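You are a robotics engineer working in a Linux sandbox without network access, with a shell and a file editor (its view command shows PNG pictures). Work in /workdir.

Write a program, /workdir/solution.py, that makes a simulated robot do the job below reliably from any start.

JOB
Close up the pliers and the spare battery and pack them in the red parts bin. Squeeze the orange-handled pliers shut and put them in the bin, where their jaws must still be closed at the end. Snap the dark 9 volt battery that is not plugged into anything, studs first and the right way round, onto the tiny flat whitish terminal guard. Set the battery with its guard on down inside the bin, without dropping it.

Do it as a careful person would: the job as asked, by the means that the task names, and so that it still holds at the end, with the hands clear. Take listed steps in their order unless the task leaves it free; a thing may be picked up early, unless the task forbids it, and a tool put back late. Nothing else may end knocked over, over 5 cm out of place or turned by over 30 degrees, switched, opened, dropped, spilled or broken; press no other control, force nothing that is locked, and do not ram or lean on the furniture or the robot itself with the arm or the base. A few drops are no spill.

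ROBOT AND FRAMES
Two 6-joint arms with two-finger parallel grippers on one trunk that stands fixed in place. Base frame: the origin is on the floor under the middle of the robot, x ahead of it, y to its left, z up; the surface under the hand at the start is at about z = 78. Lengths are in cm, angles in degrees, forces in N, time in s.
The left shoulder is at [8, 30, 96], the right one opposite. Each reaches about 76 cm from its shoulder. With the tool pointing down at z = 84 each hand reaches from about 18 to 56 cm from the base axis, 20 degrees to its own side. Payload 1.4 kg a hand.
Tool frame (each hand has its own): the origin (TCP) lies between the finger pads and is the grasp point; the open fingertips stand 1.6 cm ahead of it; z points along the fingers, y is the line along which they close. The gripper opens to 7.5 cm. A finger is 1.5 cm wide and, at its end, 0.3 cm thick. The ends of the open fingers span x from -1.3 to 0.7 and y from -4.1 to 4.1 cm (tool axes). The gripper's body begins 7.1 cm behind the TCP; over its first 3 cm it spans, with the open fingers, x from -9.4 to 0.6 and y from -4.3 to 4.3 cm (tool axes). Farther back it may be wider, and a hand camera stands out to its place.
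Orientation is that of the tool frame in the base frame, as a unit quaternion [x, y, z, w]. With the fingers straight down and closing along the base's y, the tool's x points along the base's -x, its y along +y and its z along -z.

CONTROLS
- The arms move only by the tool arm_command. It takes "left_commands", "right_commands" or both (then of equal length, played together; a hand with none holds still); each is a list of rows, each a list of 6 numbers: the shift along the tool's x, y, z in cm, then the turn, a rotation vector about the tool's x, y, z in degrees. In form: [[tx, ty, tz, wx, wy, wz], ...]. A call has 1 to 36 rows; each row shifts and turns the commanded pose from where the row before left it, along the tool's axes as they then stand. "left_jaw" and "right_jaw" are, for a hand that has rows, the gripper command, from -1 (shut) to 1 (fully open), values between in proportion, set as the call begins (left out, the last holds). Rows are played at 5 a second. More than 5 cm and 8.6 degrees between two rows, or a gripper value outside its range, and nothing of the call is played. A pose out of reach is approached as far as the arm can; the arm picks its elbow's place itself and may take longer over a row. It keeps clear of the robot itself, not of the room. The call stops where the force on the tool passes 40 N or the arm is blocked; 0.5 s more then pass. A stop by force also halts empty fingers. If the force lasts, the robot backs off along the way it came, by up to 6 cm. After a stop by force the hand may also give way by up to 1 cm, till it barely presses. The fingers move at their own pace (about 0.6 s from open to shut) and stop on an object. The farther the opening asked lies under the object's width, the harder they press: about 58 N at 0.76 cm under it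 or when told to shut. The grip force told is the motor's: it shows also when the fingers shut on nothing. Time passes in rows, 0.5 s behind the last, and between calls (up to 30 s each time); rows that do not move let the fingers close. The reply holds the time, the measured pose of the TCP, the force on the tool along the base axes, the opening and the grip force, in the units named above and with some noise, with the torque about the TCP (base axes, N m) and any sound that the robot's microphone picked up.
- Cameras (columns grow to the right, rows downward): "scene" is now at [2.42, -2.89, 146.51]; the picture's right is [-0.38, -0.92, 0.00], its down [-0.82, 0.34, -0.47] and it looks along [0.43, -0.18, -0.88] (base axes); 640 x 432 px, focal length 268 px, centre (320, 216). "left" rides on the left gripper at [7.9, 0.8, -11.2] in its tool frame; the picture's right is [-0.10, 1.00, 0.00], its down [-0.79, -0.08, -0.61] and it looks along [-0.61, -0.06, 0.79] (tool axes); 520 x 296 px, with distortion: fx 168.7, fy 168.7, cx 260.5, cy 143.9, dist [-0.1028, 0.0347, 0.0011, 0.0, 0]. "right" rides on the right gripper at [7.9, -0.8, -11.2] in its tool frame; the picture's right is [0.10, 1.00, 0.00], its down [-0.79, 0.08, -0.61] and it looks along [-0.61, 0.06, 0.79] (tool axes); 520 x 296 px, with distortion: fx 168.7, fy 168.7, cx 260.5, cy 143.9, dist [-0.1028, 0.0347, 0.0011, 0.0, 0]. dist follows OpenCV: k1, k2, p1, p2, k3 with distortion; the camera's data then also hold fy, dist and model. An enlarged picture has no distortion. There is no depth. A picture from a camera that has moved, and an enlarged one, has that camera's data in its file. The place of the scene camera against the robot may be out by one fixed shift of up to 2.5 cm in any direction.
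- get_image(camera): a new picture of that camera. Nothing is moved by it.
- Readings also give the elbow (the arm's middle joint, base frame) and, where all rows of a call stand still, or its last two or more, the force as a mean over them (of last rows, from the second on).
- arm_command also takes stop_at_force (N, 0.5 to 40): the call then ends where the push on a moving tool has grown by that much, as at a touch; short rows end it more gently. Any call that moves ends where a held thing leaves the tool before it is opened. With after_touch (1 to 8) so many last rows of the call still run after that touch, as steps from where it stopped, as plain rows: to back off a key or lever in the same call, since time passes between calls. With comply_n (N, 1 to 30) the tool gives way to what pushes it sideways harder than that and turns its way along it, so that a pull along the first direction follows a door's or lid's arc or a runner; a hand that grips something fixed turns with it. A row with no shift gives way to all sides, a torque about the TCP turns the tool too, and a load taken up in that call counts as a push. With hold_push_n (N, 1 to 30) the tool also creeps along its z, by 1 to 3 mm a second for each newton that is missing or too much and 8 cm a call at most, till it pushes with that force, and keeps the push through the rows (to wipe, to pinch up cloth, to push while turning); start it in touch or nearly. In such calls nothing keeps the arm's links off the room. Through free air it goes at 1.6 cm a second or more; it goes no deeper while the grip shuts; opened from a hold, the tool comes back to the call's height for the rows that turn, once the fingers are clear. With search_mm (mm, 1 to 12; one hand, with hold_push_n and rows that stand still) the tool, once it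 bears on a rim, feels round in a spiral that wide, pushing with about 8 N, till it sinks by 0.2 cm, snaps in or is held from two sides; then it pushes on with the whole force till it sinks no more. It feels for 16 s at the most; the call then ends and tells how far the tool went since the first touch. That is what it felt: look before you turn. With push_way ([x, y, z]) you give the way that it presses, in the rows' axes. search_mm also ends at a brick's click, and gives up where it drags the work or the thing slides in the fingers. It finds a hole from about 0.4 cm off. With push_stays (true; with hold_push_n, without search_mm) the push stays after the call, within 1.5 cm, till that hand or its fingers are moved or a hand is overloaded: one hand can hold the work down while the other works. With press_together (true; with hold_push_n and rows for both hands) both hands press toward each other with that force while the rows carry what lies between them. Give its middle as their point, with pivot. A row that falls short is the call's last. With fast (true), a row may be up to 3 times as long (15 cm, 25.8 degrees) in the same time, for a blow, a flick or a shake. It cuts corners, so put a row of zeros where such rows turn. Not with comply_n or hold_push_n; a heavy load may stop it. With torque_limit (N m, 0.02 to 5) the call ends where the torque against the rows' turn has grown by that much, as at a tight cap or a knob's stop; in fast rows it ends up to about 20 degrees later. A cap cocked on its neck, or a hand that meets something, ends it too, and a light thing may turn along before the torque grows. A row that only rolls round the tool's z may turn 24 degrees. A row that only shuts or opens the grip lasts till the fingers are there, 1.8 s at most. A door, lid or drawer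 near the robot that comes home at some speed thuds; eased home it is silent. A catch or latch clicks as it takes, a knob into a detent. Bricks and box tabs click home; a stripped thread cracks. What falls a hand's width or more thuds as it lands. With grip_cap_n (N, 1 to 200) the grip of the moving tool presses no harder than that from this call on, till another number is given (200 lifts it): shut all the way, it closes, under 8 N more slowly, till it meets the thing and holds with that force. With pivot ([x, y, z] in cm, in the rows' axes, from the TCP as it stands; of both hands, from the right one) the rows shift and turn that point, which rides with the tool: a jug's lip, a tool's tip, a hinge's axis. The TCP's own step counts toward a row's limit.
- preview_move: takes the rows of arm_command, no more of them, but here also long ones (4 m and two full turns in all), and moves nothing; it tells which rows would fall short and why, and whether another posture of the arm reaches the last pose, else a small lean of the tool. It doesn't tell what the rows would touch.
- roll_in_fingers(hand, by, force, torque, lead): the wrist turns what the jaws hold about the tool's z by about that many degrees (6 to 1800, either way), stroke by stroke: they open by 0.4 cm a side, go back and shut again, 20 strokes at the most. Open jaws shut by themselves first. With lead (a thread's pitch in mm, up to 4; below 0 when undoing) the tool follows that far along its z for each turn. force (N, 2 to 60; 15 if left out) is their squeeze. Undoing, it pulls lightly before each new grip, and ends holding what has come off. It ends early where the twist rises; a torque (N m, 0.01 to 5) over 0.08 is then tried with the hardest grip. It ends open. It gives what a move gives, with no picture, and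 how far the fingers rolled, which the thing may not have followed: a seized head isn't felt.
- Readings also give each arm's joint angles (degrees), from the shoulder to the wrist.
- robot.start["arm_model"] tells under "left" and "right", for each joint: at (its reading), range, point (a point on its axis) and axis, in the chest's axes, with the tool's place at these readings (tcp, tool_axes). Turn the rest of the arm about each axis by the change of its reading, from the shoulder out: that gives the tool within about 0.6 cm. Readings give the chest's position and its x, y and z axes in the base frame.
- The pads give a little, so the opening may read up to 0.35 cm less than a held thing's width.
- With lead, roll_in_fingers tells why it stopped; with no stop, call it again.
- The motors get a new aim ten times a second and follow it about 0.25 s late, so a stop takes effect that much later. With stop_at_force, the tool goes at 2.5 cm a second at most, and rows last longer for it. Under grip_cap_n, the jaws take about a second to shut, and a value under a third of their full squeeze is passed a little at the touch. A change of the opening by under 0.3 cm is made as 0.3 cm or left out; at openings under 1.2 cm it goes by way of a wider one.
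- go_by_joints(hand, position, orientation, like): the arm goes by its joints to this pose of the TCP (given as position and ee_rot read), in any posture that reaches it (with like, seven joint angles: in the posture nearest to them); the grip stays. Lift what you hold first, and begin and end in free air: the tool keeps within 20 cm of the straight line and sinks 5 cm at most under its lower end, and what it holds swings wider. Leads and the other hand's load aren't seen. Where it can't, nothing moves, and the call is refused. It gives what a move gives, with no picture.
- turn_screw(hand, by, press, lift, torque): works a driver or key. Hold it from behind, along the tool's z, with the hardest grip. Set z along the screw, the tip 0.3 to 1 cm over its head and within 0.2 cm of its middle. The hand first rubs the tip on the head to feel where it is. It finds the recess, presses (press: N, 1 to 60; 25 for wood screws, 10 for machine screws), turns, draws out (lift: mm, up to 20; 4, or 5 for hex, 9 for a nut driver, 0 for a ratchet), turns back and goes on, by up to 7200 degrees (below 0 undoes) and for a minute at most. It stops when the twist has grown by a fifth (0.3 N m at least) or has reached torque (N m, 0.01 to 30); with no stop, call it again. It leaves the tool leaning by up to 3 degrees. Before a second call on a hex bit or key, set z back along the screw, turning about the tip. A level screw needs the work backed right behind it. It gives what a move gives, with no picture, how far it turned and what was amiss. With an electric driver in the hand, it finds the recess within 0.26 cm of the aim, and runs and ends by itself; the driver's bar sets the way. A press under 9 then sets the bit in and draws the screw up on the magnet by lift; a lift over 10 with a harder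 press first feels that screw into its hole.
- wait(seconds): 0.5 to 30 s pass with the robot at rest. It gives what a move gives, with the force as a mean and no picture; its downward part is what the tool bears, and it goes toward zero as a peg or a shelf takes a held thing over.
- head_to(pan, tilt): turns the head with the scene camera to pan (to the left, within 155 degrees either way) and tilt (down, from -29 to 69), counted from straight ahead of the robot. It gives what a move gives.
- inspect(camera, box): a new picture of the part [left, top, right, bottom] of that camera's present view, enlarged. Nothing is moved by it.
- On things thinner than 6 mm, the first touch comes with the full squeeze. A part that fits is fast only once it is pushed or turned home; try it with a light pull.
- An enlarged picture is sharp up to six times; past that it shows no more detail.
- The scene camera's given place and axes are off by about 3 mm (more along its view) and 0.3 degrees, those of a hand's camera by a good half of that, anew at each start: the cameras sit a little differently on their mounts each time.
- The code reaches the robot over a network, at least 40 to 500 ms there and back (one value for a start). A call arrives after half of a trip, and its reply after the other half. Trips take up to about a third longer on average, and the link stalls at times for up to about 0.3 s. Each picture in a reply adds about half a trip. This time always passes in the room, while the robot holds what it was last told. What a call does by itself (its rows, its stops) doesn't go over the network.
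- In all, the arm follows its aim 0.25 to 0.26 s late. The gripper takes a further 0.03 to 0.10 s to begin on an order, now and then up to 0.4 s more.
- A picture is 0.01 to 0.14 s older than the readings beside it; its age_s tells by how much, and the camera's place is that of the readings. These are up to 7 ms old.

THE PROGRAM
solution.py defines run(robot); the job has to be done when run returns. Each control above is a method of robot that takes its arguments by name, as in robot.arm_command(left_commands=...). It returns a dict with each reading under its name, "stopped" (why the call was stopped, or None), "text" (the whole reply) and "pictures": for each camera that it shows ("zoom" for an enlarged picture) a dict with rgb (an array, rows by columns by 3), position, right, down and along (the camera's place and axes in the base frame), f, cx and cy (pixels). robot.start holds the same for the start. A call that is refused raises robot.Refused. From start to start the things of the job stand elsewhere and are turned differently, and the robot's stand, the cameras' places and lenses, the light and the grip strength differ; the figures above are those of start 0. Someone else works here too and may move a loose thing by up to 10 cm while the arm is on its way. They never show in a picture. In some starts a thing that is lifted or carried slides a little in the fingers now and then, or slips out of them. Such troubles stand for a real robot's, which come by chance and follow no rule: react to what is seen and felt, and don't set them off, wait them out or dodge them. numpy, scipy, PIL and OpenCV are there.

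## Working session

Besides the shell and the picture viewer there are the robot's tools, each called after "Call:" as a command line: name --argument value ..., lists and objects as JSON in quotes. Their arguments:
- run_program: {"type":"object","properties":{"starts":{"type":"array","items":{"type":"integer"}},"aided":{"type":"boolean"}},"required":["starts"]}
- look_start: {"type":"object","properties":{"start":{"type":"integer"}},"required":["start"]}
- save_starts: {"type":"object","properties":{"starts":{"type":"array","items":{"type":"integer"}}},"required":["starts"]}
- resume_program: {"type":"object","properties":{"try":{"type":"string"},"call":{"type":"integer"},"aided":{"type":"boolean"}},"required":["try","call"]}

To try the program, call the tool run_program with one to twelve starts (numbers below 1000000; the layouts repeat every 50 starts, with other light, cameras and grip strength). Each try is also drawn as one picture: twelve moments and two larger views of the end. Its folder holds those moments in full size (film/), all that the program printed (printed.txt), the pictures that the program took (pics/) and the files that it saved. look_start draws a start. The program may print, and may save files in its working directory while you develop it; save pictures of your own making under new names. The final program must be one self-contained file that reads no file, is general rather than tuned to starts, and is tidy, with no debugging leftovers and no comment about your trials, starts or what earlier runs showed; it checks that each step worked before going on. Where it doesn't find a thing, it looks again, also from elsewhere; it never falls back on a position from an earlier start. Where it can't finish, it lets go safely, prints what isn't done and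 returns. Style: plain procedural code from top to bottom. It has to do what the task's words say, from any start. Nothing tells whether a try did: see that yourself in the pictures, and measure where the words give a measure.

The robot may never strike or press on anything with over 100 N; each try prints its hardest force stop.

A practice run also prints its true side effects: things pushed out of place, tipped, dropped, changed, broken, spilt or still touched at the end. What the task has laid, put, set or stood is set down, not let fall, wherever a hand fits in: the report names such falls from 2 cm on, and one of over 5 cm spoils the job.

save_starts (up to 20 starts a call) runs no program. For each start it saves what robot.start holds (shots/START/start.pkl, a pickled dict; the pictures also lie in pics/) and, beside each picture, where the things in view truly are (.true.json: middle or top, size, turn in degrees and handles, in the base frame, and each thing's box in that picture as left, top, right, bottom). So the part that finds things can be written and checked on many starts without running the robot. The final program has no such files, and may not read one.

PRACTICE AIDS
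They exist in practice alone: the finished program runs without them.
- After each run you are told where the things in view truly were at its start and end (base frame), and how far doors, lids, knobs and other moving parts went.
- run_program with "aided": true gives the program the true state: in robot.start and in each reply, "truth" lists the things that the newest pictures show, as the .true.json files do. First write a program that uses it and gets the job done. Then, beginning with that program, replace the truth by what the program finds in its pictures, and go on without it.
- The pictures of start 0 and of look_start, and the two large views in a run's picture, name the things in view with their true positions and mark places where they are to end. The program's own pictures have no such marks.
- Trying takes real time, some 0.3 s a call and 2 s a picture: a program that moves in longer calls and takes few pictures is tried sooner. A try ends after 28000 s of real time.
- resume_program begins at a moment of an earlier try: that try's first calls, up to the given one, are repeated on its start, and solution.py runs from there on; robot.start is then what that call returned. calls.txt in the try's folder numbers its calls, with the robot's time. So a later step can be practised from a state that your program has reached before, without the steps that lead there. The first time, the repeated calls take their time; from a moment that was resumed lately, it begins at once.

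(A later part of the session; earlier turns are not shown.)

```bash
cd /workdir && cat src/b_plan.py
```

```text
# ---------------------------------------------------------------- the arms

UPPER_ARM, FOREARM, ELBOW_STRAIGHT, WRIST, HAND, OFFSET = 26.4, 25.23, 13.76, 7.4, 16.63, 4.4
LEVEL_TOOL = np.array([[0, 0, 1.0], [0, 1, 0], [-1, 0, 0]])


def shoulder(hand):
    return np.array([6.0, 30 * SIDE[hand], 96])


def as_seen(hand, pose):
    shift, axes = error[hand]
    return frame(pose[..., :3, 3] + shift, axes @ pose[..., :3, :3])


def as_read(hand, pose):
    shift, axes = error[hand]
    return frame(pose[..., :3, 3] - shift, axes.T @ pose[..., :3, :3])


def reading(hand):
    return frame(link[hand + "_position"], Rotation.from_quat(link[hand + "_ee_rot"]).as_matrix())


def tool(hand):
    return as_seen(hand, reading(hand))


def gap_of(hand):
    return link[hand + "_finger_gap"]


def joints(hand, poses):
    """The six joint angles for tool poses, and how many degrees they keep from the arm's limits."""
    poses = as_read(hand, poses.reshape(-1, 4, 4))
    wrist = apply(poses, (-OFFSET, 0, -HAND)) - shoulder(hand)
    swing = np.degrees(np.arctan2(wrist[:, 1], wrist[:, 0]))
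    axes = turn("z", -swing[:, None]) @ poses[:, :3, :3]
    dip, slant = np.arctan2(-axes[:, 2, 2], axes[:, 0, 2]), np.arcsin(np.clip(axes[:, 1, 2], -1, 1))
    out = np.hypot(wrist[:, 0], wrist[:, 1]) - 2 - WRIST * np.cos(dip)
    up = wrist[:, 2] + WRIST * np.sin(dip)
    span = np.hypot(out, up)
    bend = np.arccos(np.clip((span ** 2 - UPPER_ARM ** 2 - FOREARM ** 2) / (2 * UPPER_ARM * FOREARM), -1, 1))
    lean = 90 - np.degrees(np.arctan2(up, out) + np.arctan2(FOREARM * np.sin(bend), UPPER_ARM + FOREARM * np.cos(bend)))
    elbow = np.degrees(bend) + ELBOW_STRAIGHT
    dip, slant = np.degrees(dip), np.degrees(slant)
    rest = np.swapaxes(turn("YZ", np.c_[dip, slant]) @ LEVEL_TOOL, 1, 2) @ axes
    q = np.c_[swing, lean, elbow, dip - lean - elbow + 90, slant, np.degrees(np.arctan2(rest[:, 1, 0], rest[:, 0, 0]))]
    slack = [(UPPER_ARM + FOREARM - span) * 6, lean + 40, 165 - elbow, 88 - abs(q[:, 3]), 80 - abs(slant), 118 - abs(q[:, 5])]
    return q, np.min(slack, axis=0)


def tool_poses(hand, q):
    """The tool poses for rows of joint angles."""
    swing, lean, elbow, flex, slant, roll = q.reshape(-1, 6).T
    dip = lean + elbow - 90 + flex
    falls = np.radians([lean - 90, lean + elbow - 90 - ELBOW_STRAIGHT, dip])
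    lengths = np.array([UPPER_ARM, FOREARM, WRIST])
    out, up = 2 + lengths @ np.cos(falls), -lengths @ np.sin(falls)
    wrist = shoulder(hand) + np.c_[out * np.cos(np.radians(swing)), out * np.sin(np.radians(swing)), up]
    axes = turn("ZYZ", np.c_[swing, dip, slant]) @ LEVEL_TOOL @ turn("z", roll[:, None])
    return as_seen(hand, frame(wrist + axes @ [OFFSET, 0, HAND], axes))


def parked(hand):
    """Out of the head's view and the other arm's way, with the hand's camera toward the middle of the table."""
    return as_seen(hand, frame((36, 38 * SIDE[hand], 99), pointing(-45 * SIDE[hand], 35)))


def other_hand(hand):
    return "left" if hand == "right" else "right"


# ---------------------------------------------------------------- room to move

AMPLE = 3.0         # cm of room that are as good as any more
HOVER = 3.0         # cm above its goal from which a hand goes straight down
BIN_WALLS = [((-7.5, -11.75, 0), (-6.9, 11.75, 12.5)), ((6.9, -11.75, 0), (7.5, 11.75, 12.5)),
             ((-7.5, 11.0, 0), (7.5, 11.75, 12.5)), ((-7.5, 10.4, 10.5), (7.5, 11.75, 12.5)),
             ((-7.5, -11.75, 0), (7.5, -11.05, 6.2))]


def boxes_of(name, pose):
    """Boxes (pose, low corner, high corner) that enclose a thing."""
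    if name == "bin":
        return [(pose, low, high) for low, high in BIN_WALLS]
    if name == "pliers":
        left, right = (pose @ frame(axes=turn("z", way * state["opening"] / 2)) for way in (-1, 1))
        return [(left, (-14.4, 0, 0), (-0.5, 4.1, 1.8)), (right, (-14.4, -4.1, 0), (-0.5, 0, 1.8)),
                (left, (-0.5, -1.6, 0), (6, 0, 1.4)), (right, (-0.5, 0, 0), (6, 1.6, 1.4))]
    return [(pose, shape_of(name)["points"].min(0), shape_of(name)["points"].max(0))]


def obstacles(hand, *left_out):
    boxes = [box for name, pose in things.items() if name not in left_out for box in boxes_of(name, pose)]
    return boxes + [(parked(other_hand(hand)), (-13, -8, -35), (12, 8, 3))]


def distance(poses, points, boxes):
    """For each pose, how near the points that ride with it come to the boxes."""
    poses = poses.reshape(-1, 4, 4)
    near = np.full(len(poses), 2 * AMPLE)
    points = np.vstack([points.T, np.ones(len(points))]).astype("f4")
    bounds = block(*zip(points[:3].min(1), points[:3].max(1)))
    for pose, low, high in boxes:
        local = inv(moved(pose, pose[:3, :3] @ np.add(low, high) / 2)) @ poses
        half = (np.subtract(high, low) / 2).astype("f4")
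        around = apply(local, bounds)
        close = np.flatnonzero((np.maximum(around.min(1), -around.max(1)) - half).max(1) < near)
        for some in np.array_split(close, len(close) // 100 + 1):
            out = abs(local[some, :3].astype("f4") @ points) - half[:, None]
            gaps = np.sqrt((np.maximum(out, 0) ** 2).sum(1)) + np.minimum(out.max(1), 0)
            near[some] = np.minimum(near[some], gaps.min(1))
    return near


def slack_as_room(slack):
    return (slack - 2) / 4


def room_to_work(hand, poses, gap, boxes):
    """The room that the hand has at these poses and above them; only its fingertips may come near the table."""
    points = hand_shape(hand, gap)["points"]
    room = np.minimum(lowest(poses, points[points[:, 2] < -3]) - TABLE, AMPLE)
    for height in (0, HOVER):
        room = np.minimum(room, slack_as_room(joints(hand, raised(poses, height))[1]))
    for height in (0, HOVER):
        room[room > 0] = np.minimum(room[room > 0], distance(raised(poses[room > 0], height), points, boxes))
    return room


def room_to_pass(hand, poses):
    """The room that the hand and its load have at these poses."""
    points = hand_shape(hand, gap_of(hand))["points"]
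    if held:
        points = np.vstack([points, apply(held["pose"], shape_of(held["name"])["points"])])
    return np.minimum(distance(poses, points, obstacles(hand, held.get("name"))), lowest(poses, points) - TABLE + 0.5)


def route(hand, goal):
    """A way for the hand: even moves of the joints through two turning points, which are shifted till there is room."""
    ends = np.array([tool(hand), goal])
    first, last = joints(hand, ends)[0]
    stations = np.r_[np.linspace(0, 1, 8, endpoint=False), np.linspace(1, 2, 14, endpoint=False), np.linspace(2, 3, 9)]
    tries = np.zeros((32, 2, 6))
    tries[:, :, 2] = list(itertools.product((0, 4, 8, 12), repeat=2)) * 2
    outward = ends[:, :3, 3] - shoulder(hand)
    tries[16:, :, 3:] = np.cross(outward / norm(outward, axis=1)[:, None], (0, 0, 1.5)) * tries[16:, :, 2:3]
    for spread in np.geomspace(3, 0.4, 14):
        offsets = tries.reshape(-1, 6)
        around = np.tile(ends, (len(tries), 1, 1))
        q, slack = joints(hand, frame(around[:, :3, 3] + offsets[:, :3], rotation(offsets[:, 3:]) @ around[:, :3, :3]))
        corners = np.concatenate([np.tile(first, (len(tries), 1, 1)), q.reshape(-1, 2, 6), np.tile(last, (len(tries), 1, 1))], 1)
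        poses = tool_poses(hand, blend(stations) @ corners)
        room = np.c_[room_to_pass(hand, poses).reshape(len(tries), -1), slack_as_room(slack).reshape(-1, 2)]
        tight = np.exp(-2 * np.maximum(room, 0)) - 4 * np.minimum(room, 0)
        cost = tight[:, 1:].max(1) + 3 * tight.mean(1) + 0.001 * norm(tries * [1, 1, 1, 0.4, 0.4, 0.4], axis=2).sum(1)
        best = cost.argmin()
        way, least = corners[best], room[best, 2:].min()
        if least > AMPLE - 0.5:
            break
        changes = dice.normal(size=tries.shape) * (dice.random(tries.shape) < 0.3) * [1, 1, 1, 3, 3, 2] * spread
        tries = tries[best] + changes * (np.arange(len(tries)) > 0)[:, None, None]
    return tool_poses(hand, blend(np.linspace(0, 3, 601)) @ way), least


def blend(stations):
    return np.maximum(1 - abs(stations[:, None] - np.arange(4)), 0)


# ---------------------------------------------------------------- where to grip and where to put

def grips_of(name):
    """Ways to grip a thing: the tool's pose in the thing's frame, the width between the fingers and a dislike in cm of room."""
    point, depth, sides, pitches, liked = {
        "jaws": ((4.2, 0, 0.9), 0.7, ((0, 4.2, 0), (180, 4.2, 0)), range(-20, 50, 10), 10),
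        "pliers": ((-4, 0, 0.9), 0.7, ((0, 6.5, 0), (180, 6.5, 0)), range(-20, 40, 10), 0),
        "guard": ((0, 0, 0.2), 1.4, ((0, 2.0, 0), (180, 2.0, 0), (90, 3.0, 0.1), (-90, 3.0, 0.1)), range(-10, 50, 10), 10),
        "battery": ((0, 0, 3.5), 0.3, ((90, 2.6, 0), (-90, 2.6, 0), (0, 1.7, 0.1), (180, 1.7, 0.1)), range(10, 50, 10), 20)}[name]
    return [(frame(point - pointing(yaw, pitch) @ (-0.1, 0, depth), pointing(yaw, pitch)), width, dislike + abs(pitch - liked) / 200)
            for yaw, width, dislike in sides for pitch in pitches]


def gap_for(width):
    return min(width + 1.6, FULL_GAP)


def on_floor(poses, floor=TABLE):
    """The tool poses, raised where the fingertips would lie under the floor."""
    return raised(poses, np.maximum(floor - lowest(poses, block((-0.8, 0.6), (0,), (1.6,))), 0))


def rooms(name, poses, grips, left_out=()):
    """The room for each hand and grip (rows) with the thing at each of the poses (columns)."""
    boxes = {hand: obstacles(hand, name, *left_out) for hand in SIDE}
    return np.array([room_to_work(hand, on_floor(poses @ grip), gap_for(width), boxes[hand]) for hand, grip, width, _ in grips])


def with_hands(grips):
    return [(hand, *grip) for hand in SIDE for grip in grips]


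def goals_in_bin(name):
    """Poses for the thing on the bin's floor, with the room that it has there and a dislike."""
    if name == "pliers":
        ways = block(np.arange(-2.5, 2.6, 0.5), (90, -90), range(-30, 31, 5))
        poses = frame(ways[:, :1] * (1, 0, 0), turn("ZX", ways[:, 1:])) @ frame(-shape_of(name)["middle"])
        dislike = abs(ways[:, 2]) / 60
    else:
        places = block(np.arange(-5, 5.1, 1), np.arange(-9, 9.1, 1), (0,))
        places = places[distance(things["bin"] @ frame(places + (0, 0, 1)), np.zeros((1, 3)), obstacles("left", name)) > 1.7]
        poses = (frame(places)[:, None] @ frame(axes=turn("z", np.arange(0, 360, 15.0)[:, None]))).reshape(-1, 4, 4)
        dislike = np.zeros(len(poses))
    poses = resting(name, things["bin"] @ poses, TABLE + BIN_FLOOR)
    room = distance(poses, shape_of(name)["points"], obstacles("left", name)) + 0.4
    return poses[room > 0.6], room[room > 0.6], dislike[room > 0.6]


def goals_on_table(name):
    """Poses for the thing on free table, with the room that it has there and a dislike."""
    places = GRID[::12, ::12][state["free"][::12, ::12] > 3.5]
    places = places[norm(places[:, :2] - (38, 0), axis=1).argsort()[:60]]
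    turns = frame(axes=turn("z", np.arange(0, 360, 30.0)[:, None])) @ frame(-shape_of(name)["middle"])
    poses = resting(name, (frame(places)[:, None] @ turns).reshape(-1, 4, 4))
    room = distance(poses, shape_of(name)["points"], obstacles("left", name))
    dislike = norm(middle_of(name, poses) - middle_of(name, things[name]), axis=1) / 200
    return poses[room > AMPLE], room[room > AMPLE], dislike[room > AMPLE]


def choose(name, goals, left_out=(), detour=True):
    """The hand, grip, width and pose for the next move of a thing toward one of the goals, and whether that ends there.

    Where no grip has room both here and at a goal, the move ends on the table, where the thing can be gripped anew.
    """
    poses, room, dislike = goals
    grips = with_hands(grips_of(name))
    grudge = np.array([grip[3] for grip in grips])[:, None]
    now = [(held["hand"], inv(held["pose"]), held["gap"], 0)] if held else grips
    here = np.full((1, 1), AMPLE) if held else rooms(name, things[name][None], grips)
    there = np.minimum(rooms(name, poses, now, left_out), room)
    worth = enough(np.minimum(here, there)) + 0.1 * (here + there) - dislike - (0 if held else grudge)
    grip, goal = np.unravel_index(worth.argmax(), worth.shape)
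    least = min(here[grip, 0], there[grip, goal])
    if detour and least < 1:
        stops, _, farther = goals_on_table(name)
        at_stop = rooms(name, stops, grips)
        at_goal = (np.minimum(rooms(name, poses, grips, left_out), room) if held else there).max(1)[:, None]
        first = np.minimum(here, rooms(name, stops, now) if held else at_stop)
        second = np.minimum(at_stop, at_goal)
        worth = enough(first) + (enough(second) + 0.1 * at_stop - grudge).max(0) + 0.1 * first - farther - (0 if held else grudge)
        other, stop = np.unravel_index(worth.argmax(), worth.shape)
        if min(first[other, stop], second[:, stop].max()) > max(least + 0.3, 0):
            return *now[other][:3], stops[stop], False
    if least < 0:
        raise Trouble(f"no hand has room to move the {name}")
    return *now[grip][:3], poses[goal], True


def enough(room):
    """What so much room is worth: the first centimetre counts most."""
    return 1.5 - 1.5 * np.exp(-np.maximum(room, 0)) + 9 * np.minimum(room, 0)
```

```bash
cd /workdir && cat src/c_sight.py
```

```text
# ---------------------------------------------------------------- pictures

GRID = block(np.arange(12, 84, 0.25), np.arange(-60, 60, 0.25), (TABLE,)).reshape(288, 480, 3)
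ON_TABLE = np.eye(3)


def as_view(picture, correction):
    pose = frame(picture["position"], Rotation.from_matrix(np.c_[picture["right"], picture["down"], picture["along"]]).as_matrix())
    return {"rgb": picture["rgb"], "pose": correction @ pose, "f": picture["f"], "centre": np.array([picture["cx"], picture["cy"]])}


def project(view, points):
    local = (points - view["pose"][:3, 3]) @ view["pose"][:3, :3]
    return view["centre"] + view["f"] * local[..., :2] / np.maximum(local[..., 2:], 0.1)


def whole_view(camera):
    return cameras[camera] if camera == "scene" else dict(cameras[camera], pose=tool(camera) @ cameras[camera]["pose"])


def picture(camera, points, margin=0.0):
    """An enlarged picture of the part of the view in which the points lie, with so many cm around them."""
    whole = whole_view(camera)
    size = np.array(whole["rgb"].shape[1::-1])
    pixels = np.clip(project(whole, points), 0, size)
    extent = np.ptp(pixels, axis=0) + 2 * margin * whole["f"] / norm(points - whole["pose"][:3, 3], axis=1).min()
    half = size / 2 * np.clip((extent / size).max(), 1 / 6, 1)
    middle = np.clip((pixels.min(0) + pixels.max(0)) / 2, half, size - half)
    box = [int(round(value)) for value in np.r_[middle - half, middle + half]]
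    correction = frame((0, 0, state["head error"])) if camera == "scene" else tool(camera) @ inv(reading(camera))
    return dict(as_view(link["robot"].inspect(camera=camera, box=box)["pictures"]["zoom"], correction), camera=camera)


def picture_of(camera, name, margin):
    return picture(camera, apply(things[name], shape_of(name)["points"]), margin)


def pierced(eye, points, pose, planes, margin=0.0, beyond=False):
    """Whether the lines of sight to the points pass through a convex piece, before the points or also beyond them."""
    normals = planes[:, :3] @ pose[:3, :3].T
    outside = normals @ (eye - pose[:3, 3]) + planes[:, 3] - margin
    rates = (points - eye) @ normals.T + 1e-9
    crossings = -outside / rates
    enter, leave = np.where(rates < 0, crossings, 0).max(1), np.where(rates > 0, crossings, 9).min(1)
    return np.maximum(enter, 0) < (leave if beyond else np.minimum(leave, 1 - 0.6 / norm(points - eye, axis=1)))


def outline(view, name, pose, body=None):
    """The points of a thing's outline that the view shows, the ways out of the outline there and their colour cues."""
    body = body or shape_of(name)
    eye = view["pose"][:3, 3]
    points, ways, first, second = (body["edges"] @ pose[:3, :3].T).transpose(1, 0, 2)
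    points = points + pose[:3, 3]
    rays = points - eye
    out = np.cross(rays, ways)
    pixels = project(view, points)
    keep = ((rays * first).sum(1) * (rays * second).sum(1) < 0) & (norm(out, axis=1) > 0.3 * norm(rays, axis=1))
    keep &= (pixels > 4).all(1) & (pixels < np.array(view["rgb"].shape[1::-1]) - 5).all(1)
    out = out[keep] * (np.sign((out * (first + second)).sum(1)) / (norm(out, axis=1) + 1e-9))[keep, None]
    points, cues = points[keep], body["cues"][keep].astype(int)
    hidden = np.any([pierced(eye, points + 0.05 * out, pose, part["planes"], beyond=True) for part in body["pieces"]], 0) & (cues != DARK)
    for other in set(things) - {name}:
        for part in shape_of(other)["pieces"]:
            hidden |= pierced(eye, points, things[other], part["planes"], 0.2, beyond=other != "bin")
            if other == "bin" and name == "pliers":
                cues[(cues == GRIP) & pierced(eye, points, things[other], part["planes"], beyond=True)] = GRIP_ON_RED
    if view["camera"] != "scene":
        for part in hand_shape(view["camera"], gap_of(view["camera"]))["pieces"][:5]:
            hidden |= pierced(eye, points, tool(view["camera"]), part["planes"], 0.2, beyond=True)
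    return points[~hidden], out[~hidden], cues[~hidden]


def across(view, out):
    """The outline's normals in the picture."""
    normals = out @ view["pose"][:3, :2]
    return normals / norm(normals, axis=1)[:, None]


def contrast(view, blur, pixels, normals, cues):
    """How much each point's cue falls from inside to outside, at each of its places in the picture."""
    result = np.zeros(pixels.shape[:2], "f4")
    for cue in np.unique(cues):
        if (cue, blur) not in view:
            smooth = cv2.GaussianBlur(view["rgb"] @ CUES[cue], (0, 0), blur)
            view[cue, blur] = np.dstack([cv2.Sobel(smooth, -1, way, 1 - way, ksize=1) for way in (1, 0)]) * (-1.25 * blur)
        slopes = cv2.remap(view[cue, blur], pixels[cues == cue].astype("f4"), None, cv2.INTER_LINEAR)
        result[cues == cue] = (slopes * normals[cues == cue, None]).sum(2)
    return result


def pixels_per_cm(view, name, pose):
    return view["f"] / norm(middle_of(name, pose) - view["pose"][:3, 3])


def search(view, name, poses, reach, axes=ON_TABLE):
    """Slides the thing from each of the poses along the first two axes. Gives how well its outline fits at best, and where."""
    scale = pixels_per_cm(view, name, poses[0])
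    step = max(2 / scale, reach / 14)
    shifts = block(*[np.arange(-(reach // step), reach // step + 1) * step] * 2, (0,)) @ axes.T
    best = -1, poses[0]
    for pose in poses:
        points, out, cues = outline(view, name, pose)
        if len(points) > 20:
            points, out, cues = (values[::len(points) // 70 + 1] for values in (points, out, cues))
            falls = contrast(view, min(round(step * scale), 8), project(view, points[:, None] + shifts), across(view, out), cues)
            scores = np.clip(falls, -0.03, 0.12).mean(0)
            if scores.max() > best[0]:
                best = scores.max(), moved(pose, shifts[scores.argmax()])
    return best


def fit(view, name, pose, spread, prior=None, axes=ON_TABLE):
    """Pulls the outline onto the picture's edges. Gives the share of it that then lies on an edge, and the pose.

    spread tells how far the pose may be from the prior along the axes and about them, in cm and degrees.
    """
    prior, stiffness = pose if prior is None else prior, np.array(spread, float) ** -2
    extent = min(shape_of(name)["size"] * pixels_per_cm(view, name, pose), 500)
    leeway = max(1.5, extent / 125)
    for span in np.geomspace(max(extent / 16, 6), 2 * leeway, 8):
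        points, out, cues = outline(view, name, pose)
        if len(points) < 25:
            return 0.0, pose
        normals, trials = across(view, out), np.linspace(-span, span, 41)
        falls = contrast(view, 1.2 if span < 10 else 2, project(view, points)[:, None] + normals[:, None] * trials[:, None], normals, cues)
        best = (falls * (1 - 0.4 * (trials / span) ** 2)).argmax(1)
        peaks = falls[np.arange(len(points)), best]
        lobes = np.maximum(falls - 0.6 * peaks[:, None], 0) * (abs(trials - trials[best, None]) < 3)
        offsets = lobes @ trials / (lobes.sum(1) + 1e-9)
        middle = middle_of(name, pose)
        gains = view["f"] / ((points - view["pose"][:3, 3]) @ view["pose"][:3, 2]) / norm(out @ view["pose"][:3, :2], axis=1)
        effects = gains[:, None] * np.c_[out @ axes, np.radians(np.cross(points - middle, out) @ axes)]
        away = np.r_[(middle - middle_of(name, prior)) @ axes, difference(prior, pose)[1] @ axes]
        change, noise = np.zeros(6), span / 4
        for _ in range(6):
            weights = np.clip(peaks / 0.1, 0, 1) ** 2 / (1 + ((offsets - effects @ change) / noise) ** 2) ** 2 / noise ** 2 / 4
            change = np.linalg.solve(effects.T * weights @ effects + np.diag(stiffness), effects.T * weights @ offsets - stiffness * away)
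        pose = moved(turned(pose, rotation(axes @ change[3:]), middle), axes @ change[:3])
    return np.mean((abs(offsets - effects @ change) < leeway) & (peaks > 0.03)), pose


def spun(name, pose, angles, axis=(0, 0, 1)):
    return [turned(pose, rotation(np.multiply(axis, angle)), middle_of(name, pose)) for angle in angles]


# ---------------------------------------------------------------- finding the things

def from_above(view, height):
    """Maps over the table's grid, at that height, of where the view shows each colour."""
    rgb = cv2.remap(view["rgb"], project(view, GRID + (0, 0, height)).astype("f4"), None, cv2.INTER_LINEAR) + 6.0
    red, green, blue = rgb.transpose(2, 0, 1)
    wood = np.median(rgb[(red > 1.15 * green) & (red < 1.9 * green) & (green > 1.35 * blue)], axis=0)
    shown = rgb.sum(2) > 18
    red, green, blue = np.log(rgb / wood).transpose(2, 0, 1)
    warm, cool = red - green, blue - green
    return {"wood": (abs(warm) < 0.25) & (cool < 0.4) & (red > -0.8), "bin": warm > 0.3,
            "pliers": (warm > 0.3) & (cool < 0.4) & (red > 0), "battery": (red < -0.75) & (warm < 0.25) & shown,
            "guard": (blue > 0.55) & (cool > 0.4) & (warm < 0)}


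def blurred(mask, cm):
    return cv2.GaussianBlur(mask.astype("f4"), (0, 0), cm * 4)


def likely_places(view, name):
    """Places where the view shows a patch of the thing's colour and size, the likeliest first."""
    height, size = {"bin": (6, 6), "pliers": (1, 4), "battery": (2.3, 1), "guard": (0.3, 0.8)}[name]
    colours = from_above(view, height)
    score = blurred(colours[name], size)
    if name in ("battery", "guard"):
        score -= 1.5 * blurred(~colours["wood"] & ~colours["bin"], 3)
    peaks = (score == cv2.dilate(score, np.ones((8 * int(size + 1) + 1,) * 2))) & (score > 0.03)
    return GRID[peaks][np.argsort(GRID[peaks][:, 0] / 200 - score[peaks])][:3]


def find(view, name):
    """Looks closely at the likely places for a thing, and keeps its pose if its outline fits at one of them."""
    things.pop(name, None)
    for place in likely_places(view, name):
        reach = {"bin": 5, "pliers": 5, "battery": 2, "guard": 1}[name]
        close = picture(view["camera"], place + block((0,), (0,), (0, 9 if name == "bin" else 2)), shape_of(name)["size"] / 2 + reach)
        trials = []
        for state["opening"] in (PLIERS_OPEN, PLIERS_OPEN // 2, 0) if name == "pliers" else (state["opening"],):
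            for side in ((0, 0), (90, 0), (0, 90)) if name == "battery" else ((0, 0),):
                pose = levelled(name, frame(place, turn("xy", side)) @ frame(-shape_of(name)["middle"]))
                angles = range(0, 180 if name in ("battery", "guard") and side == (0, 0) else 360, 10 if reach < 5 else 6)
                pose = search(close, name, spun(name, pose, angles), reach)[1]
                trials.append((*fit(close, name, pose, (3, 3, 1.5 if name == "bin" else 0.3, 0.5, 0.5, 8)), state["opening"]))
        share, pose, opening = max(trials, key=lambda trial: trial[0])
        if name == "pliers":
            for state["opening"] in range(max(opening - 6, 0), min(opening + 6, PLIERS_OPEN) + 1, 3):
                trials.append((*fit(close, name, pose, (1, 1, 0.3, 0.5, 0.5, 4)), state["opening"]))
            share, pose, state["opening"] = max(trials, key=lambda trial: trial[0])
        if share > 0.6:
            if name == "bin" and view["camera"] == "scene":
                state["head error"] += TABLE - pose[2, 3]
            things[name] = levelled(name, pose)
            return


def map_free_table(view):
    """Keeps, for each place on the grid, how far it is from the table's edge and from all that is not part of the job."""
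    wood = cv2.morphologyEx(from_above(view, 0)["wood"].astype("u1"), cv2.MORPH_OPEN, np.ones((9, 9)))
    top = cv2.fillConvexPoly(np.zeros_like(wood), cv2.convexHull(cv2.findNonZero(wood)), 1)
    free = cv2.morphologyEx(wood, cv2.MORPH_CLOSE, np.ones((3, 3))).ravel() > 0
    for name in set(things) - {"bin"}:
        for part in shape_of(name)["pieces"]:
            free[~free] = pierced(view["pose"][:3, 3], GRID.reshape(-1, 3)[~free], things[name], part["planes"], 1.5, beyond=True)
    state["free"] = cv2.distanceTransform(free.reshape(top.shape) * top, cv2.DIST_L2, 5) / 4
```

```bash
cd /workdir && cat src/d_motion.py src/e_look.py src/f_job.py
```

```text
# ---------------------------------------------------------------- moving

def note(reply):
    link.update(reply)
    if held:
        things[held["name"]] = tool(held["hand"]) @ held["pose"]


def apart(pose, other):
    """How far apart poses are, in cm, with 2.5 degrees counted as a cm."""
    shift, angle = difference(pose, other)
    return np.maximum(norm(shift, axis=-1), norm(angle, axis=-1) / 2.5)


def command(hand, poses):
    """Moves the hand's aim by the steps from where the hand is through the poses."""
    way = [reading(hand)]
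    for pose in as_read(hand, np.reshape(poses, (-1, 4, 4))):
        count = int(apart(way[-1], pose) / 3) + 1
        way += list(between(way[-1], pose, np.arange(1, count + 1) / count))
    steps = inv(way[:-1]) @ way[1:]
    note(link["robot"].arm_command(**{hand + "_commands": np.c_[steps[:, :3, 3], rotation_vector(steps[:, :3, :3])].tolist()}))
    if held.get("hand") == hand and gap_of(hand) < held["gap"] - 1:
        raise Trouble(f"the {held.pop('name')} slipped out of the fingers")
    if link["stopped"]:
        raise Trouble(link["stopped"])


def set_gap(hand, gap, force=200):
    note(link["robot"].arm_command(**{hand + "_commands": [[0.0] * 6], hand + "_jaw": 2 * gap / FULL_GAP - 1}, grip_cap_n=force))
    note(link["robot"].wait(seconds=0.5))


def follow(hand, path, carefully):
    """Goes along a path; carefully, in short steps that each make good what the last fell short, and no further if it is held up."""
    length = np.r_[0, np.cumsum(apart(path[:-1], path[1:]))]
    step, rows = (0.5, 2) if carefully else (2, 7)
    marks = path[np.searchsorted(length, np.linspace(0, length[-1], int(length[-1] / step) + 2)[1:] - 1e-6)]
    lag = np.zeros(3)
    for i in range(0, len(marks), rows):
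        command(hand, marks[i:i + rows])
        lag += marks[i:i + rows][-1, :3, 3] - tool(hand)[:3, 3]
        if carefully and norm(lag) > 2.8:
            command(hand, moved(tool(hand), -lag))
            raise Trouble(f"the {hand} hand was held up")


def settle(hand, goal):
    for _ in range(4):
        if apart(tool(hand), goal) > 0.15:
            command(hand, between(tool(hand), goal, 0.8))


def rise(hand, height=HOVER):
    follow(hand, raised(tool(hand), np.linspace(0, height, 50)), carefully=True)


def lower(hand, goal, beyond=0.0):
    """Goes straight down to the goal, or so far beyond it, unless the hand meets something. Gives its height over the goal."""
    stalled, limit = 0.0, 2.0
    while (height := tool(hand)[2, 3] - goal[2, 3]) > 0.07 - beyond:
        step = min(0.5 if height > 1.5 else 0.25, height + beyond)
        command(hand, raised(between(tool(hand), raised(goal, height), 0.7), -step))
        sunk = height - (tool(hand)[2, 3] - goal[2, 3])
        stalled, limit = (0.0, 0.7) if sunk > max(0.5 * step, 0.08) else (stalled + step - sunk, limit)
        if stalled > limit:
            command(hand, raised(tool(hand), stalled))
            break
    return tool(hand)[2, 3] - goal[2, 3]


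def travel(hand, goal):
    """Takes the hand to the goal. Before a tight last stretch it looks at the bin and plans that stretch anew."""
    for last_stretch in (False, True):
        path, least = route(hand, goal)
        if least < -0.3:
            raise Trouble(f"the {hand} hand has no free way")
        roomy = np.flatnonzero(room_to_pass(hand, path[::10]) > 2) * 10
        start, end = (len(path), len(path)) if last_stretch or not len(roomy) else (roomy[0], roomy[-1] + 1)
        if start > 0:
            follow(hand, path[:start + 1], carefully=True)
        if end > start + 1:
            follow(hand, path[start:end], carefully=False)
        if end == len(path):
            break
        settle(hand, path[end - 1])
        sight_bin(hand)
    settle(hand, goal)


def park(*hands):
    for hand in hands:
        if apart(tool(hand), parked(hand)) > 4:
            travel(hand, parked(hand))


# ---------------------------------------------------------------- looking

def correct(hand, change):
    """Sets the hand's readings right, so that what it saw at some pose comes to lie at change @ pose."""
    shift, angle = difference(reading(hand), change @ tool(hand))
    error[hand] = shift, rotation(angle)
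    note({})


def sight_bin(hand, reach=2.5):
    """Sets the hand's readings right by the bin, if its camera shows enough of that."""
    points = apply(things["bin"], bin_shape()["points"])
    if len(outline(whole_view(hand), "bin", things["bin"])[0]) < 90:
        return False
    view = picture(hand, points, reach)
    pose = search(view, "bin", spun("bin", things["bin"], (-4, 0, 4)), reach)[1]
    share, pose = fit(view, "bin", pose, (2, 2, 1, 3, 3, 3), things["bin"])
    share, pose = fit(view, "bin", pose, (2, 2, 1, 3, 3, 3), things["bin"])
    if share > 0.55:
        correct(hand, things["bin"] @ inv(pose))
    return share > 0.55


def look(hand, name, reach=2.0):
    """Finds a thing that lies before the hand's camera anew, and sets the hand's height and tilt right by it."""
    view = picture_of(hand, name, reach)
    pose = search(view, name, spun(name, things[name], (-10, -5, 0, 5, 10)), reach)[1]
    share, pose = fit(view, name, pose, (3, 3, 0.6, 1, 1, 10))
    if share < 0.55:
        raise Trouble(f"the {name} is not where it was")
    things[name] = levelled(name, pose)
    correct(hand, things[name] @ inv(pose))
    return view


def check_grip():
    """Finds how the carried thing lies in the fingers. Gives how far it has slid."""
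    name, hand, before = held["name"], held["hand"], held["pose"]
    view, axes = picture_of(hand, name, 1.0), tool(hand)[:3, [0, 2, 1]]
    spread = 0.5, 0.5, 0.2, 2, 2, 6
    share, pose = fit(view, name, things[name], spread, axes=axes)
    if share < 0.7:
        poses = [turned(things[name], rotation(axes[:, 2] * angle), tool(hand)[:3, 3]) for angle in range(-40, 41, 4)]
        again = fit(view, name, search(view, name, poses, 1.5, axes)[1], spread, axes=axes)
        share, pose = max((share, pose), again, key=lambda trial: trial[0])
    if share < 0.45:
        raise Trouble(f"the {name} cannot be seen in the fingers")
    held.update(pose=inv(tool(hand)) @ pose, gap=gap_of(hand))
    note({})
    return apart(before, held["pose"])


def survey(*names):
    """Finds the bin and these things from the head, and whatever it misses from the hands."""
    park("left", "right")
    for name in names:
        things.pop(name, None)
    before = things.get("bin")
    view = picture("scene", GRID.reshape(-1, 3))
    for name in ("bin", *names):
        find(view, name)
    if "bin" not in things:
        raise Trouble("the bin cannot be found")
    for name in set(things) - {"bin", *names}:
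        things[name] = things["bin"] @ inv(before) @ things[name]
    map_free_table(picture("scene", GRID.reshape(-1, 3)))
    for hand in SIDE:
        sight_bin(hand, 6.0)


def begin(robot):
    link["robot"] = robot
    note(robot.start)
    state.update({"opening": PLIERS_OPEN, "face": 1, "guarded": False, "head error": 0.0})
    for hand in SIDE:
        error[hand] = np.zeros(3), np.eye(3)
        cameras[hand] = dict(as_view(robot.start["pictures"][hand], inv(reading(hand))), camera=hand)
    note(robot.head_to(pan=0, tilt=57))
    cameras["scene"] = dict(as_view(robot.get_image(camera="scene")["pictures"]["scene"], np.eye(4)), camera="scene")
```

```bash
cd /workdir && cat dev.py x1.py views.py off.py; cat runs/013_start32/log.txt
```

```text
# ================================================================ development hooks
import pickle as _pickle, time as _time, copy as _copy, builtins as _b, traceback as _tb
np.set_printoptions(precision=2, suppress=True, linewidth=190)
_LOG = open('log.txt', 'w'); _T = {}; _N = [0]
_NAMES = {'bin': 'red parts bin', 'battery': 'spare 9 volt battery', 'guard': 'battery terminal guard', 'pliers': 'orange combination pliers'}
def log(*a): _b.print(f"[{link.get('clock', 0):.0f}]", *a, file=_LOG, flush=True)
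def print(*a): log('PRINT', *a); _b.print(*a)
def _yaw(X): return float(np.degrees(np.arctan2(X[1, 0], X[0, 0])))
def _d(X): return f"{X[:3, 3]} y{_yaw(X):.1f} t{np.degrees(np.arccos(np.clip(X[2, 2], -1, 1))):.1f}"
def _tr(n):
    t = _T.get(_NAMES[n], {}); s = f"{t.get('centre')} y{t.get('yaw')} t{t.get('tilt')}"
    if n == 'pliers' and 'pliers handle' in _T: s += f" pivot {_T['pliers handle'].get('pivot')} open {_T['pliers handle'].get('now')}"
    return s
class _Robot:
    def __init__(s, r): s.r = r; s.start = r.start; s.Refused = r.Refused; s.see(r.start)
    def see(s, reply):
        for t in reply.get('truth', []): _T[t['name']] = t
        return reply
    def __getattr__(s, k):
        def call(**kw):
            r = s.see(getattr(s.r, k)(**kw)); _N[0] += 1
            if r.get('stopped') or r.get('heard'): log('  !!', k, _N[0], r.get('stopped'), r.get('heard'))
            return r
        return call
_views = []
def _snapshot(view, tag):
    _views.append({'tag': tag, 'view': {k: v for k, v in view.items() if isinstance(k, str)}, 'things': _copy.deepcopy(things), 'state': {k: v for k, v in state.items() if k != 'free'},
                   'held': _copy.deepcopy(held), 'error': _copy.deepcopy(error), 'T': _copy.deepcopy({k: v for k, v in _T.items() if k in _NAMES.values() or k == 'pliers handle'}),
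                   'link': {k: v for k, v in link.items() if k not in ('robot', 'pictures', 'truth', 'arm_model')}, 'call': _N[0]})
_picture = picture
def picture(camera, points, margin=0.0):
    v = _picture(camera, points, margin); _snapshot(v, camera); v['n'] = len(_views) - 1
    return v
_fit = fit
def fit(view, name, pose, spread, prior=None, axes=ON_TABLE):
    share, out = _fit(view, name, pose, spread, prior, axes)
    if 'n' in view: _views[view['n']].setdefault('fits', []).append((name, share, out, state['opening'], state['guarded']))
    if view['camera'] != 'scene': log(f"   fit #{view.get('n')} {view['camera']} {name} {share:.2f} moved {difference(pose, out)[0]} {difference(pose, out)[1]}")
    return share, out
def _wrap(name, after=None, before=None):
    f = globals()[name]
    def g(*a, **k):
        if before: log(name, before(*a, **k))
        r = f(*a, **k)
        if after: log(name, '->', after(r, *a, **k))
        return r
    globals()[name] = g
_err = lambda h: f"err {error[h][0]} {rotation_vector(error[h][1])}"
_wrap('find', lambda r, v, n: f"{n} {_d(things[n]) if n in things else None} open {state['opening']} head {state['head error']:.2f} TRUE {_tr(n)}")
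_wrap('sight_bin', lambda r, h, *a: f"{h} {r} {_err(h)}")
_wrap('look', lambda r, h, n, *a, **k: f"{h} {n} {_d(things[n])} {_err(h)} TRUE {_tr(n)}")
_wrap('check_grip', lambda r: f"slid {r:.2f} gap {held['gap']} in tool {held['pose'][:3, 3]} now {_d(things[held['name']])} TRUE {_tr(held['name'])}")
_wrap('route', lambda r, h, g: f"{h} to {g[:3, 3]} q {joints(h, g)[0][0].round()} least {r[1]:.2f} top {r[0][:, 2, 3].max():.0f} call {_N[0]}")
_wrap('lower', lambda r, h, g, *a, **k: f"{h} height {r:.2f} off {difference(g, tool(h))[0]} {difference(g, tool(h))[1]} F {link[h + '_contact_force']}")
_wrap('set_gap', lambda r, h, g, *a, **k: f"{h} {g:.1f}: {gap_of(h)} force {link[h + '_gripper_force']}")
_wrap('choose', lambda r, n, *a, **k: f"{n} {r[0]} width {r[2]} grip z {r[1][:3, 2]} goal {_d(r[3])} final {r[4]}")
_run = globals().get('run')
def run(robot):
    t0 = _time.time()
    try: (globals().get('experiment') or _run)(_Robot(robot))
    except Exception: log(_tb.format_exc()); _b.print(_tb.format_exc())
    finally:
        log('END calls', _N[0], 'real', round(_time.time() - t0), 'cpu', round(_time.process_time()))
        for n in _NAMES: log('  truth', n, _tr(n))
        _pickle.dump(_views, open('views.pkl', 'wb'))
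def experiment(robot):
    begin(robot)
    survey("pliers", "battery", "guard")
    B=things['bin']
    for h,c,yaw,pitch in (('left',(0,0,20),-40,-10),('left',(0,3,19),-90,0),('right',(0,-3,19),90,0),('right',(0,0,21),20,-10)):
        park(other_hand(h))
        travel(h,frame(B[:3,3]+c,pointing(yaw,pitch)))
        sight_bin(h)
        picture(h,apply(B,bin_shape()['points']),0.5)
"""python3 views.py run cols width [indices]  -> v/a.png with the last fit of each picture drawn"""
from off import *
def restore(V):
    things.clear();things.update(V['things']);state.update(V['state']);held.clear();held.update(V['held']);error.update(V['error']);link.update(V['link'])
    return dict(V['view'])
def load(run): return pickle.load(open(f'runs/{run}/views.pkl','rb'))
if __name__=='__main__':
    ims=[]
    for run in sys.argv[1].split(','):
      Vs=load(run)
      for i in [int(a) for a in sys.argv[4:]] or range(len(Vs)):
        if i>=len(Vs):continue
        V=Vs[i];v=restore(V);im=v['rgb'].copy();tag=f"{run[-2:]}#{i} {V['tag']}"
        if V.get('fits'):
            n,sh,X,state['opening'],state['guarded']=max(V['fits'],key=lambda f:f[1]);draw(v,n,X,im);tag+=f" {n} {sh:.2f}"
        cv2.putText(im,tag,(4,22),0,0.7,(0,255,255),2);ims.append(im)
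    sheet(ims,int(sys.argv[2]),int(sys.argv[3]))
"""offline helpers"""
import json,time,pickle,sys
import p
from p import *
np.set_printoptions(precision=1,suppress=True,linewidth=190)
NAMES={'bin':'red parts bin','battery':'spare 9 volt battery','guard':'battery terminal guard'}
def truth_of(T):
    fl=lambda c,y:frame([c[0],c[1],78],turn('z',y))
    W={n:fl(T[k]['centre'],T[k]['yaw']) for n,k in NAMES.items() if k in T}
    if 'pliers handle' in T:W['pliers']=fl(T['pliers handle']['pivot'],T['orange combination pliers']['yaw']+15)
    return W
def truth(s):
    T={}
    for c in ('scene','left','right'):
        for t in json.load(open(f'shots/{s}/pics/000_{c}.true.json'))['things']: T[t['name']]=t
    return truth_of(T)
def reset():
    things.clear();held.clear();state.update({'opening':30,'face':1,'guarded':False,'head error':0.})
    for h in SIDE: error[h]=(np.zeros(3),np.eye(3))
def yaw(X): return np.degrees(np.arctan2(X[1,0],X[0,0]))
def draw(view,name,pose,im=None,col=(0,255,0)):
    im=view['rgb'].copy() if im is None else im
    for u in project(view,outline(view,name,pose)[0]): cv2.circle(im,(int(round(u[0])),int(round(u[1]))),1,col,-1)
    return im
def sheet(ims,cols,w=320,out='v/a.png'):
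    ims=[cv2.resize(i,(w,int(w*0.62)),interpolation=cv2.INTER_AREA) for i in ims];ims+=[ims[0]*0]*(-len(ims)%cols)
    cv2.imwrite(out,np.vstack([np.hstack(ims[i:i+cols]) for i in range(0,len(ims),cols)])[...,::-1])
class Crop:
    def __init__(s,pics):s.pics=pics
    def inspect(s,camera,box):
        c=s.pics[camera];H,W=c['rgb'].shape[:2];k=min(W/(box[2]-box[0]),2.5)
        M=np.array([[k,0,-k*box[0]],[0,k,-k*box[1]]],float)
        return {'pictures':{'zoom':dict(c,rgb=cv2.warpAffine(c['rgb'],M,(int(k*(box[2]-box[0])),int(k*(box[3]-box[1]))),flags=cv2.INTER_CUBIC),f=c['f']*k,cx=k*(c['cx']-box[0]),cy=k*(c['cy']-box[1]))}}
[1] route -> left to [36. 38. 99.] q [ 25.  -1. 105.  63. -33.  66.] least 5.79 top 99 call 2
[7] route -> right to [ 36. -38.  99.] q [-25.  -1. 105.  63.  33. -66.] least 5.79 top 99 call 5
[12] find -> bin [ 46.15 -11.19  78.  ] y0.1 t0.0 open 30 head -0.10 TRUE [47.3, -10.6, 84.2] y0.0 t0
[12] find -> pliers [ 29.85 -25.79  78.  ] y-86.1 t0.0 open 30 head -0.10 TRUE [33.1, -21.3, 78.9] y-101.0 t0 pivot [31.1, -25.2, 78.9] open 30.0
[12] find -> battery [46.78 14.35 78.  ] y90.1 t0.0 open 30 head -0.10 TRUE [48.0, 15.0, 80.3] y-90.0 t0
[12] find -> guard [35.77  5.23 78.  ] y102.8 t0.0 open 30 head -0.10 TRUE [37.1, 5.9, 78.3] y-77.0 t0
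[12]    fit #7 left bin 0.98 moved [-0.61  1.61  0.51] [-0.79  2.61 -0.33]
[12]    fit #7 left bin 0.98 moved [-0. -0.  0.] [-0.01 -0.    0.  ]
[12] sight_bin -> left True err [-1.47  0.61 -0.32] [ 0.8  -2.61  0.32]
[12]    fit #8 right bin 1.00 moved [ 0.11  0.47 -0.16] [-0.16  1.47 -0.24]
[12]    fit #8 right bin 1.00 moved [-0. -0. -0.] [-0.  0. -0.]
[12] sight_bin -> right True err [-0.96 -1.   -0.2 ] [ 0.16 -1.47  0.24]
[12] route -> left to [ 46.15 -11.19  98.  ] q [-44.  69.  14. 108.  -3.  -3.] least 1.94 top 103 call 17
[34]    fit #9 left bin 1.00 moved [ 0.38  0.47 -0.67] [2.78 0.77 4.03]
[34]    fit #9 left bin 1.00 moved [ 0.   -0.   -0.01] [0.   0.01 0.  ]
[34] sight_bin -> left True err [-1.55 -1.5  -0.25] [-1.96 -3.47  0.35]
[34] route -> left to [ 46.15 -11.19  98.  ] q [-43.  70.  14. 111.  -1.  -2.] least 1.81 top 103 call 27
[63] Traceback (most recent call last):
  File "solution.py", line 944, in run
    try: (globals().get('experiment') or _run)(_Robot(robot))
         ~~~~~~~~~~~~~~~~~~~~~~~~~~~~~~~~~~~~~^^^^^^^^^^^^^^^
  File "solution.py", line 956, in experiment
    travel(h,frame(B[:3,3]+c,pointing(yaw,pitch)))
    ~~~~~~^^^^^^^^^^^^^^^^^^^^^^^^^^^^^^^^^^^^^^^^
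  File "solution.py", line 788, in travel
    follow(hand, path[:start + 1], carefully=True)
    ~~~~~~^^^^^^^^^^^^^^^^^^^^^^^^^^^^^^^^^^^^^^^^
  File "solution.py", line 752, in follow
    raise Trouble(f"the {hand} hand was held up")
<run_path>.Trouble: the left hand was held up

[63] END calls 51 real 83 cpu 5
[63]   truth bin [47.3, -10.6, 84.2] y0.0 t0
[63]   truth battery [48.0, 15.0, 80.3] y-90.0 t0
[63]   truth guard [37.1, 5.9, 78.3] y-77.0 t0
[63]   truth pliers [33.1, -21.3, 78.9] y-101.0 t0 pivot [31.1, -25.2, 78.9] open 30.0
```

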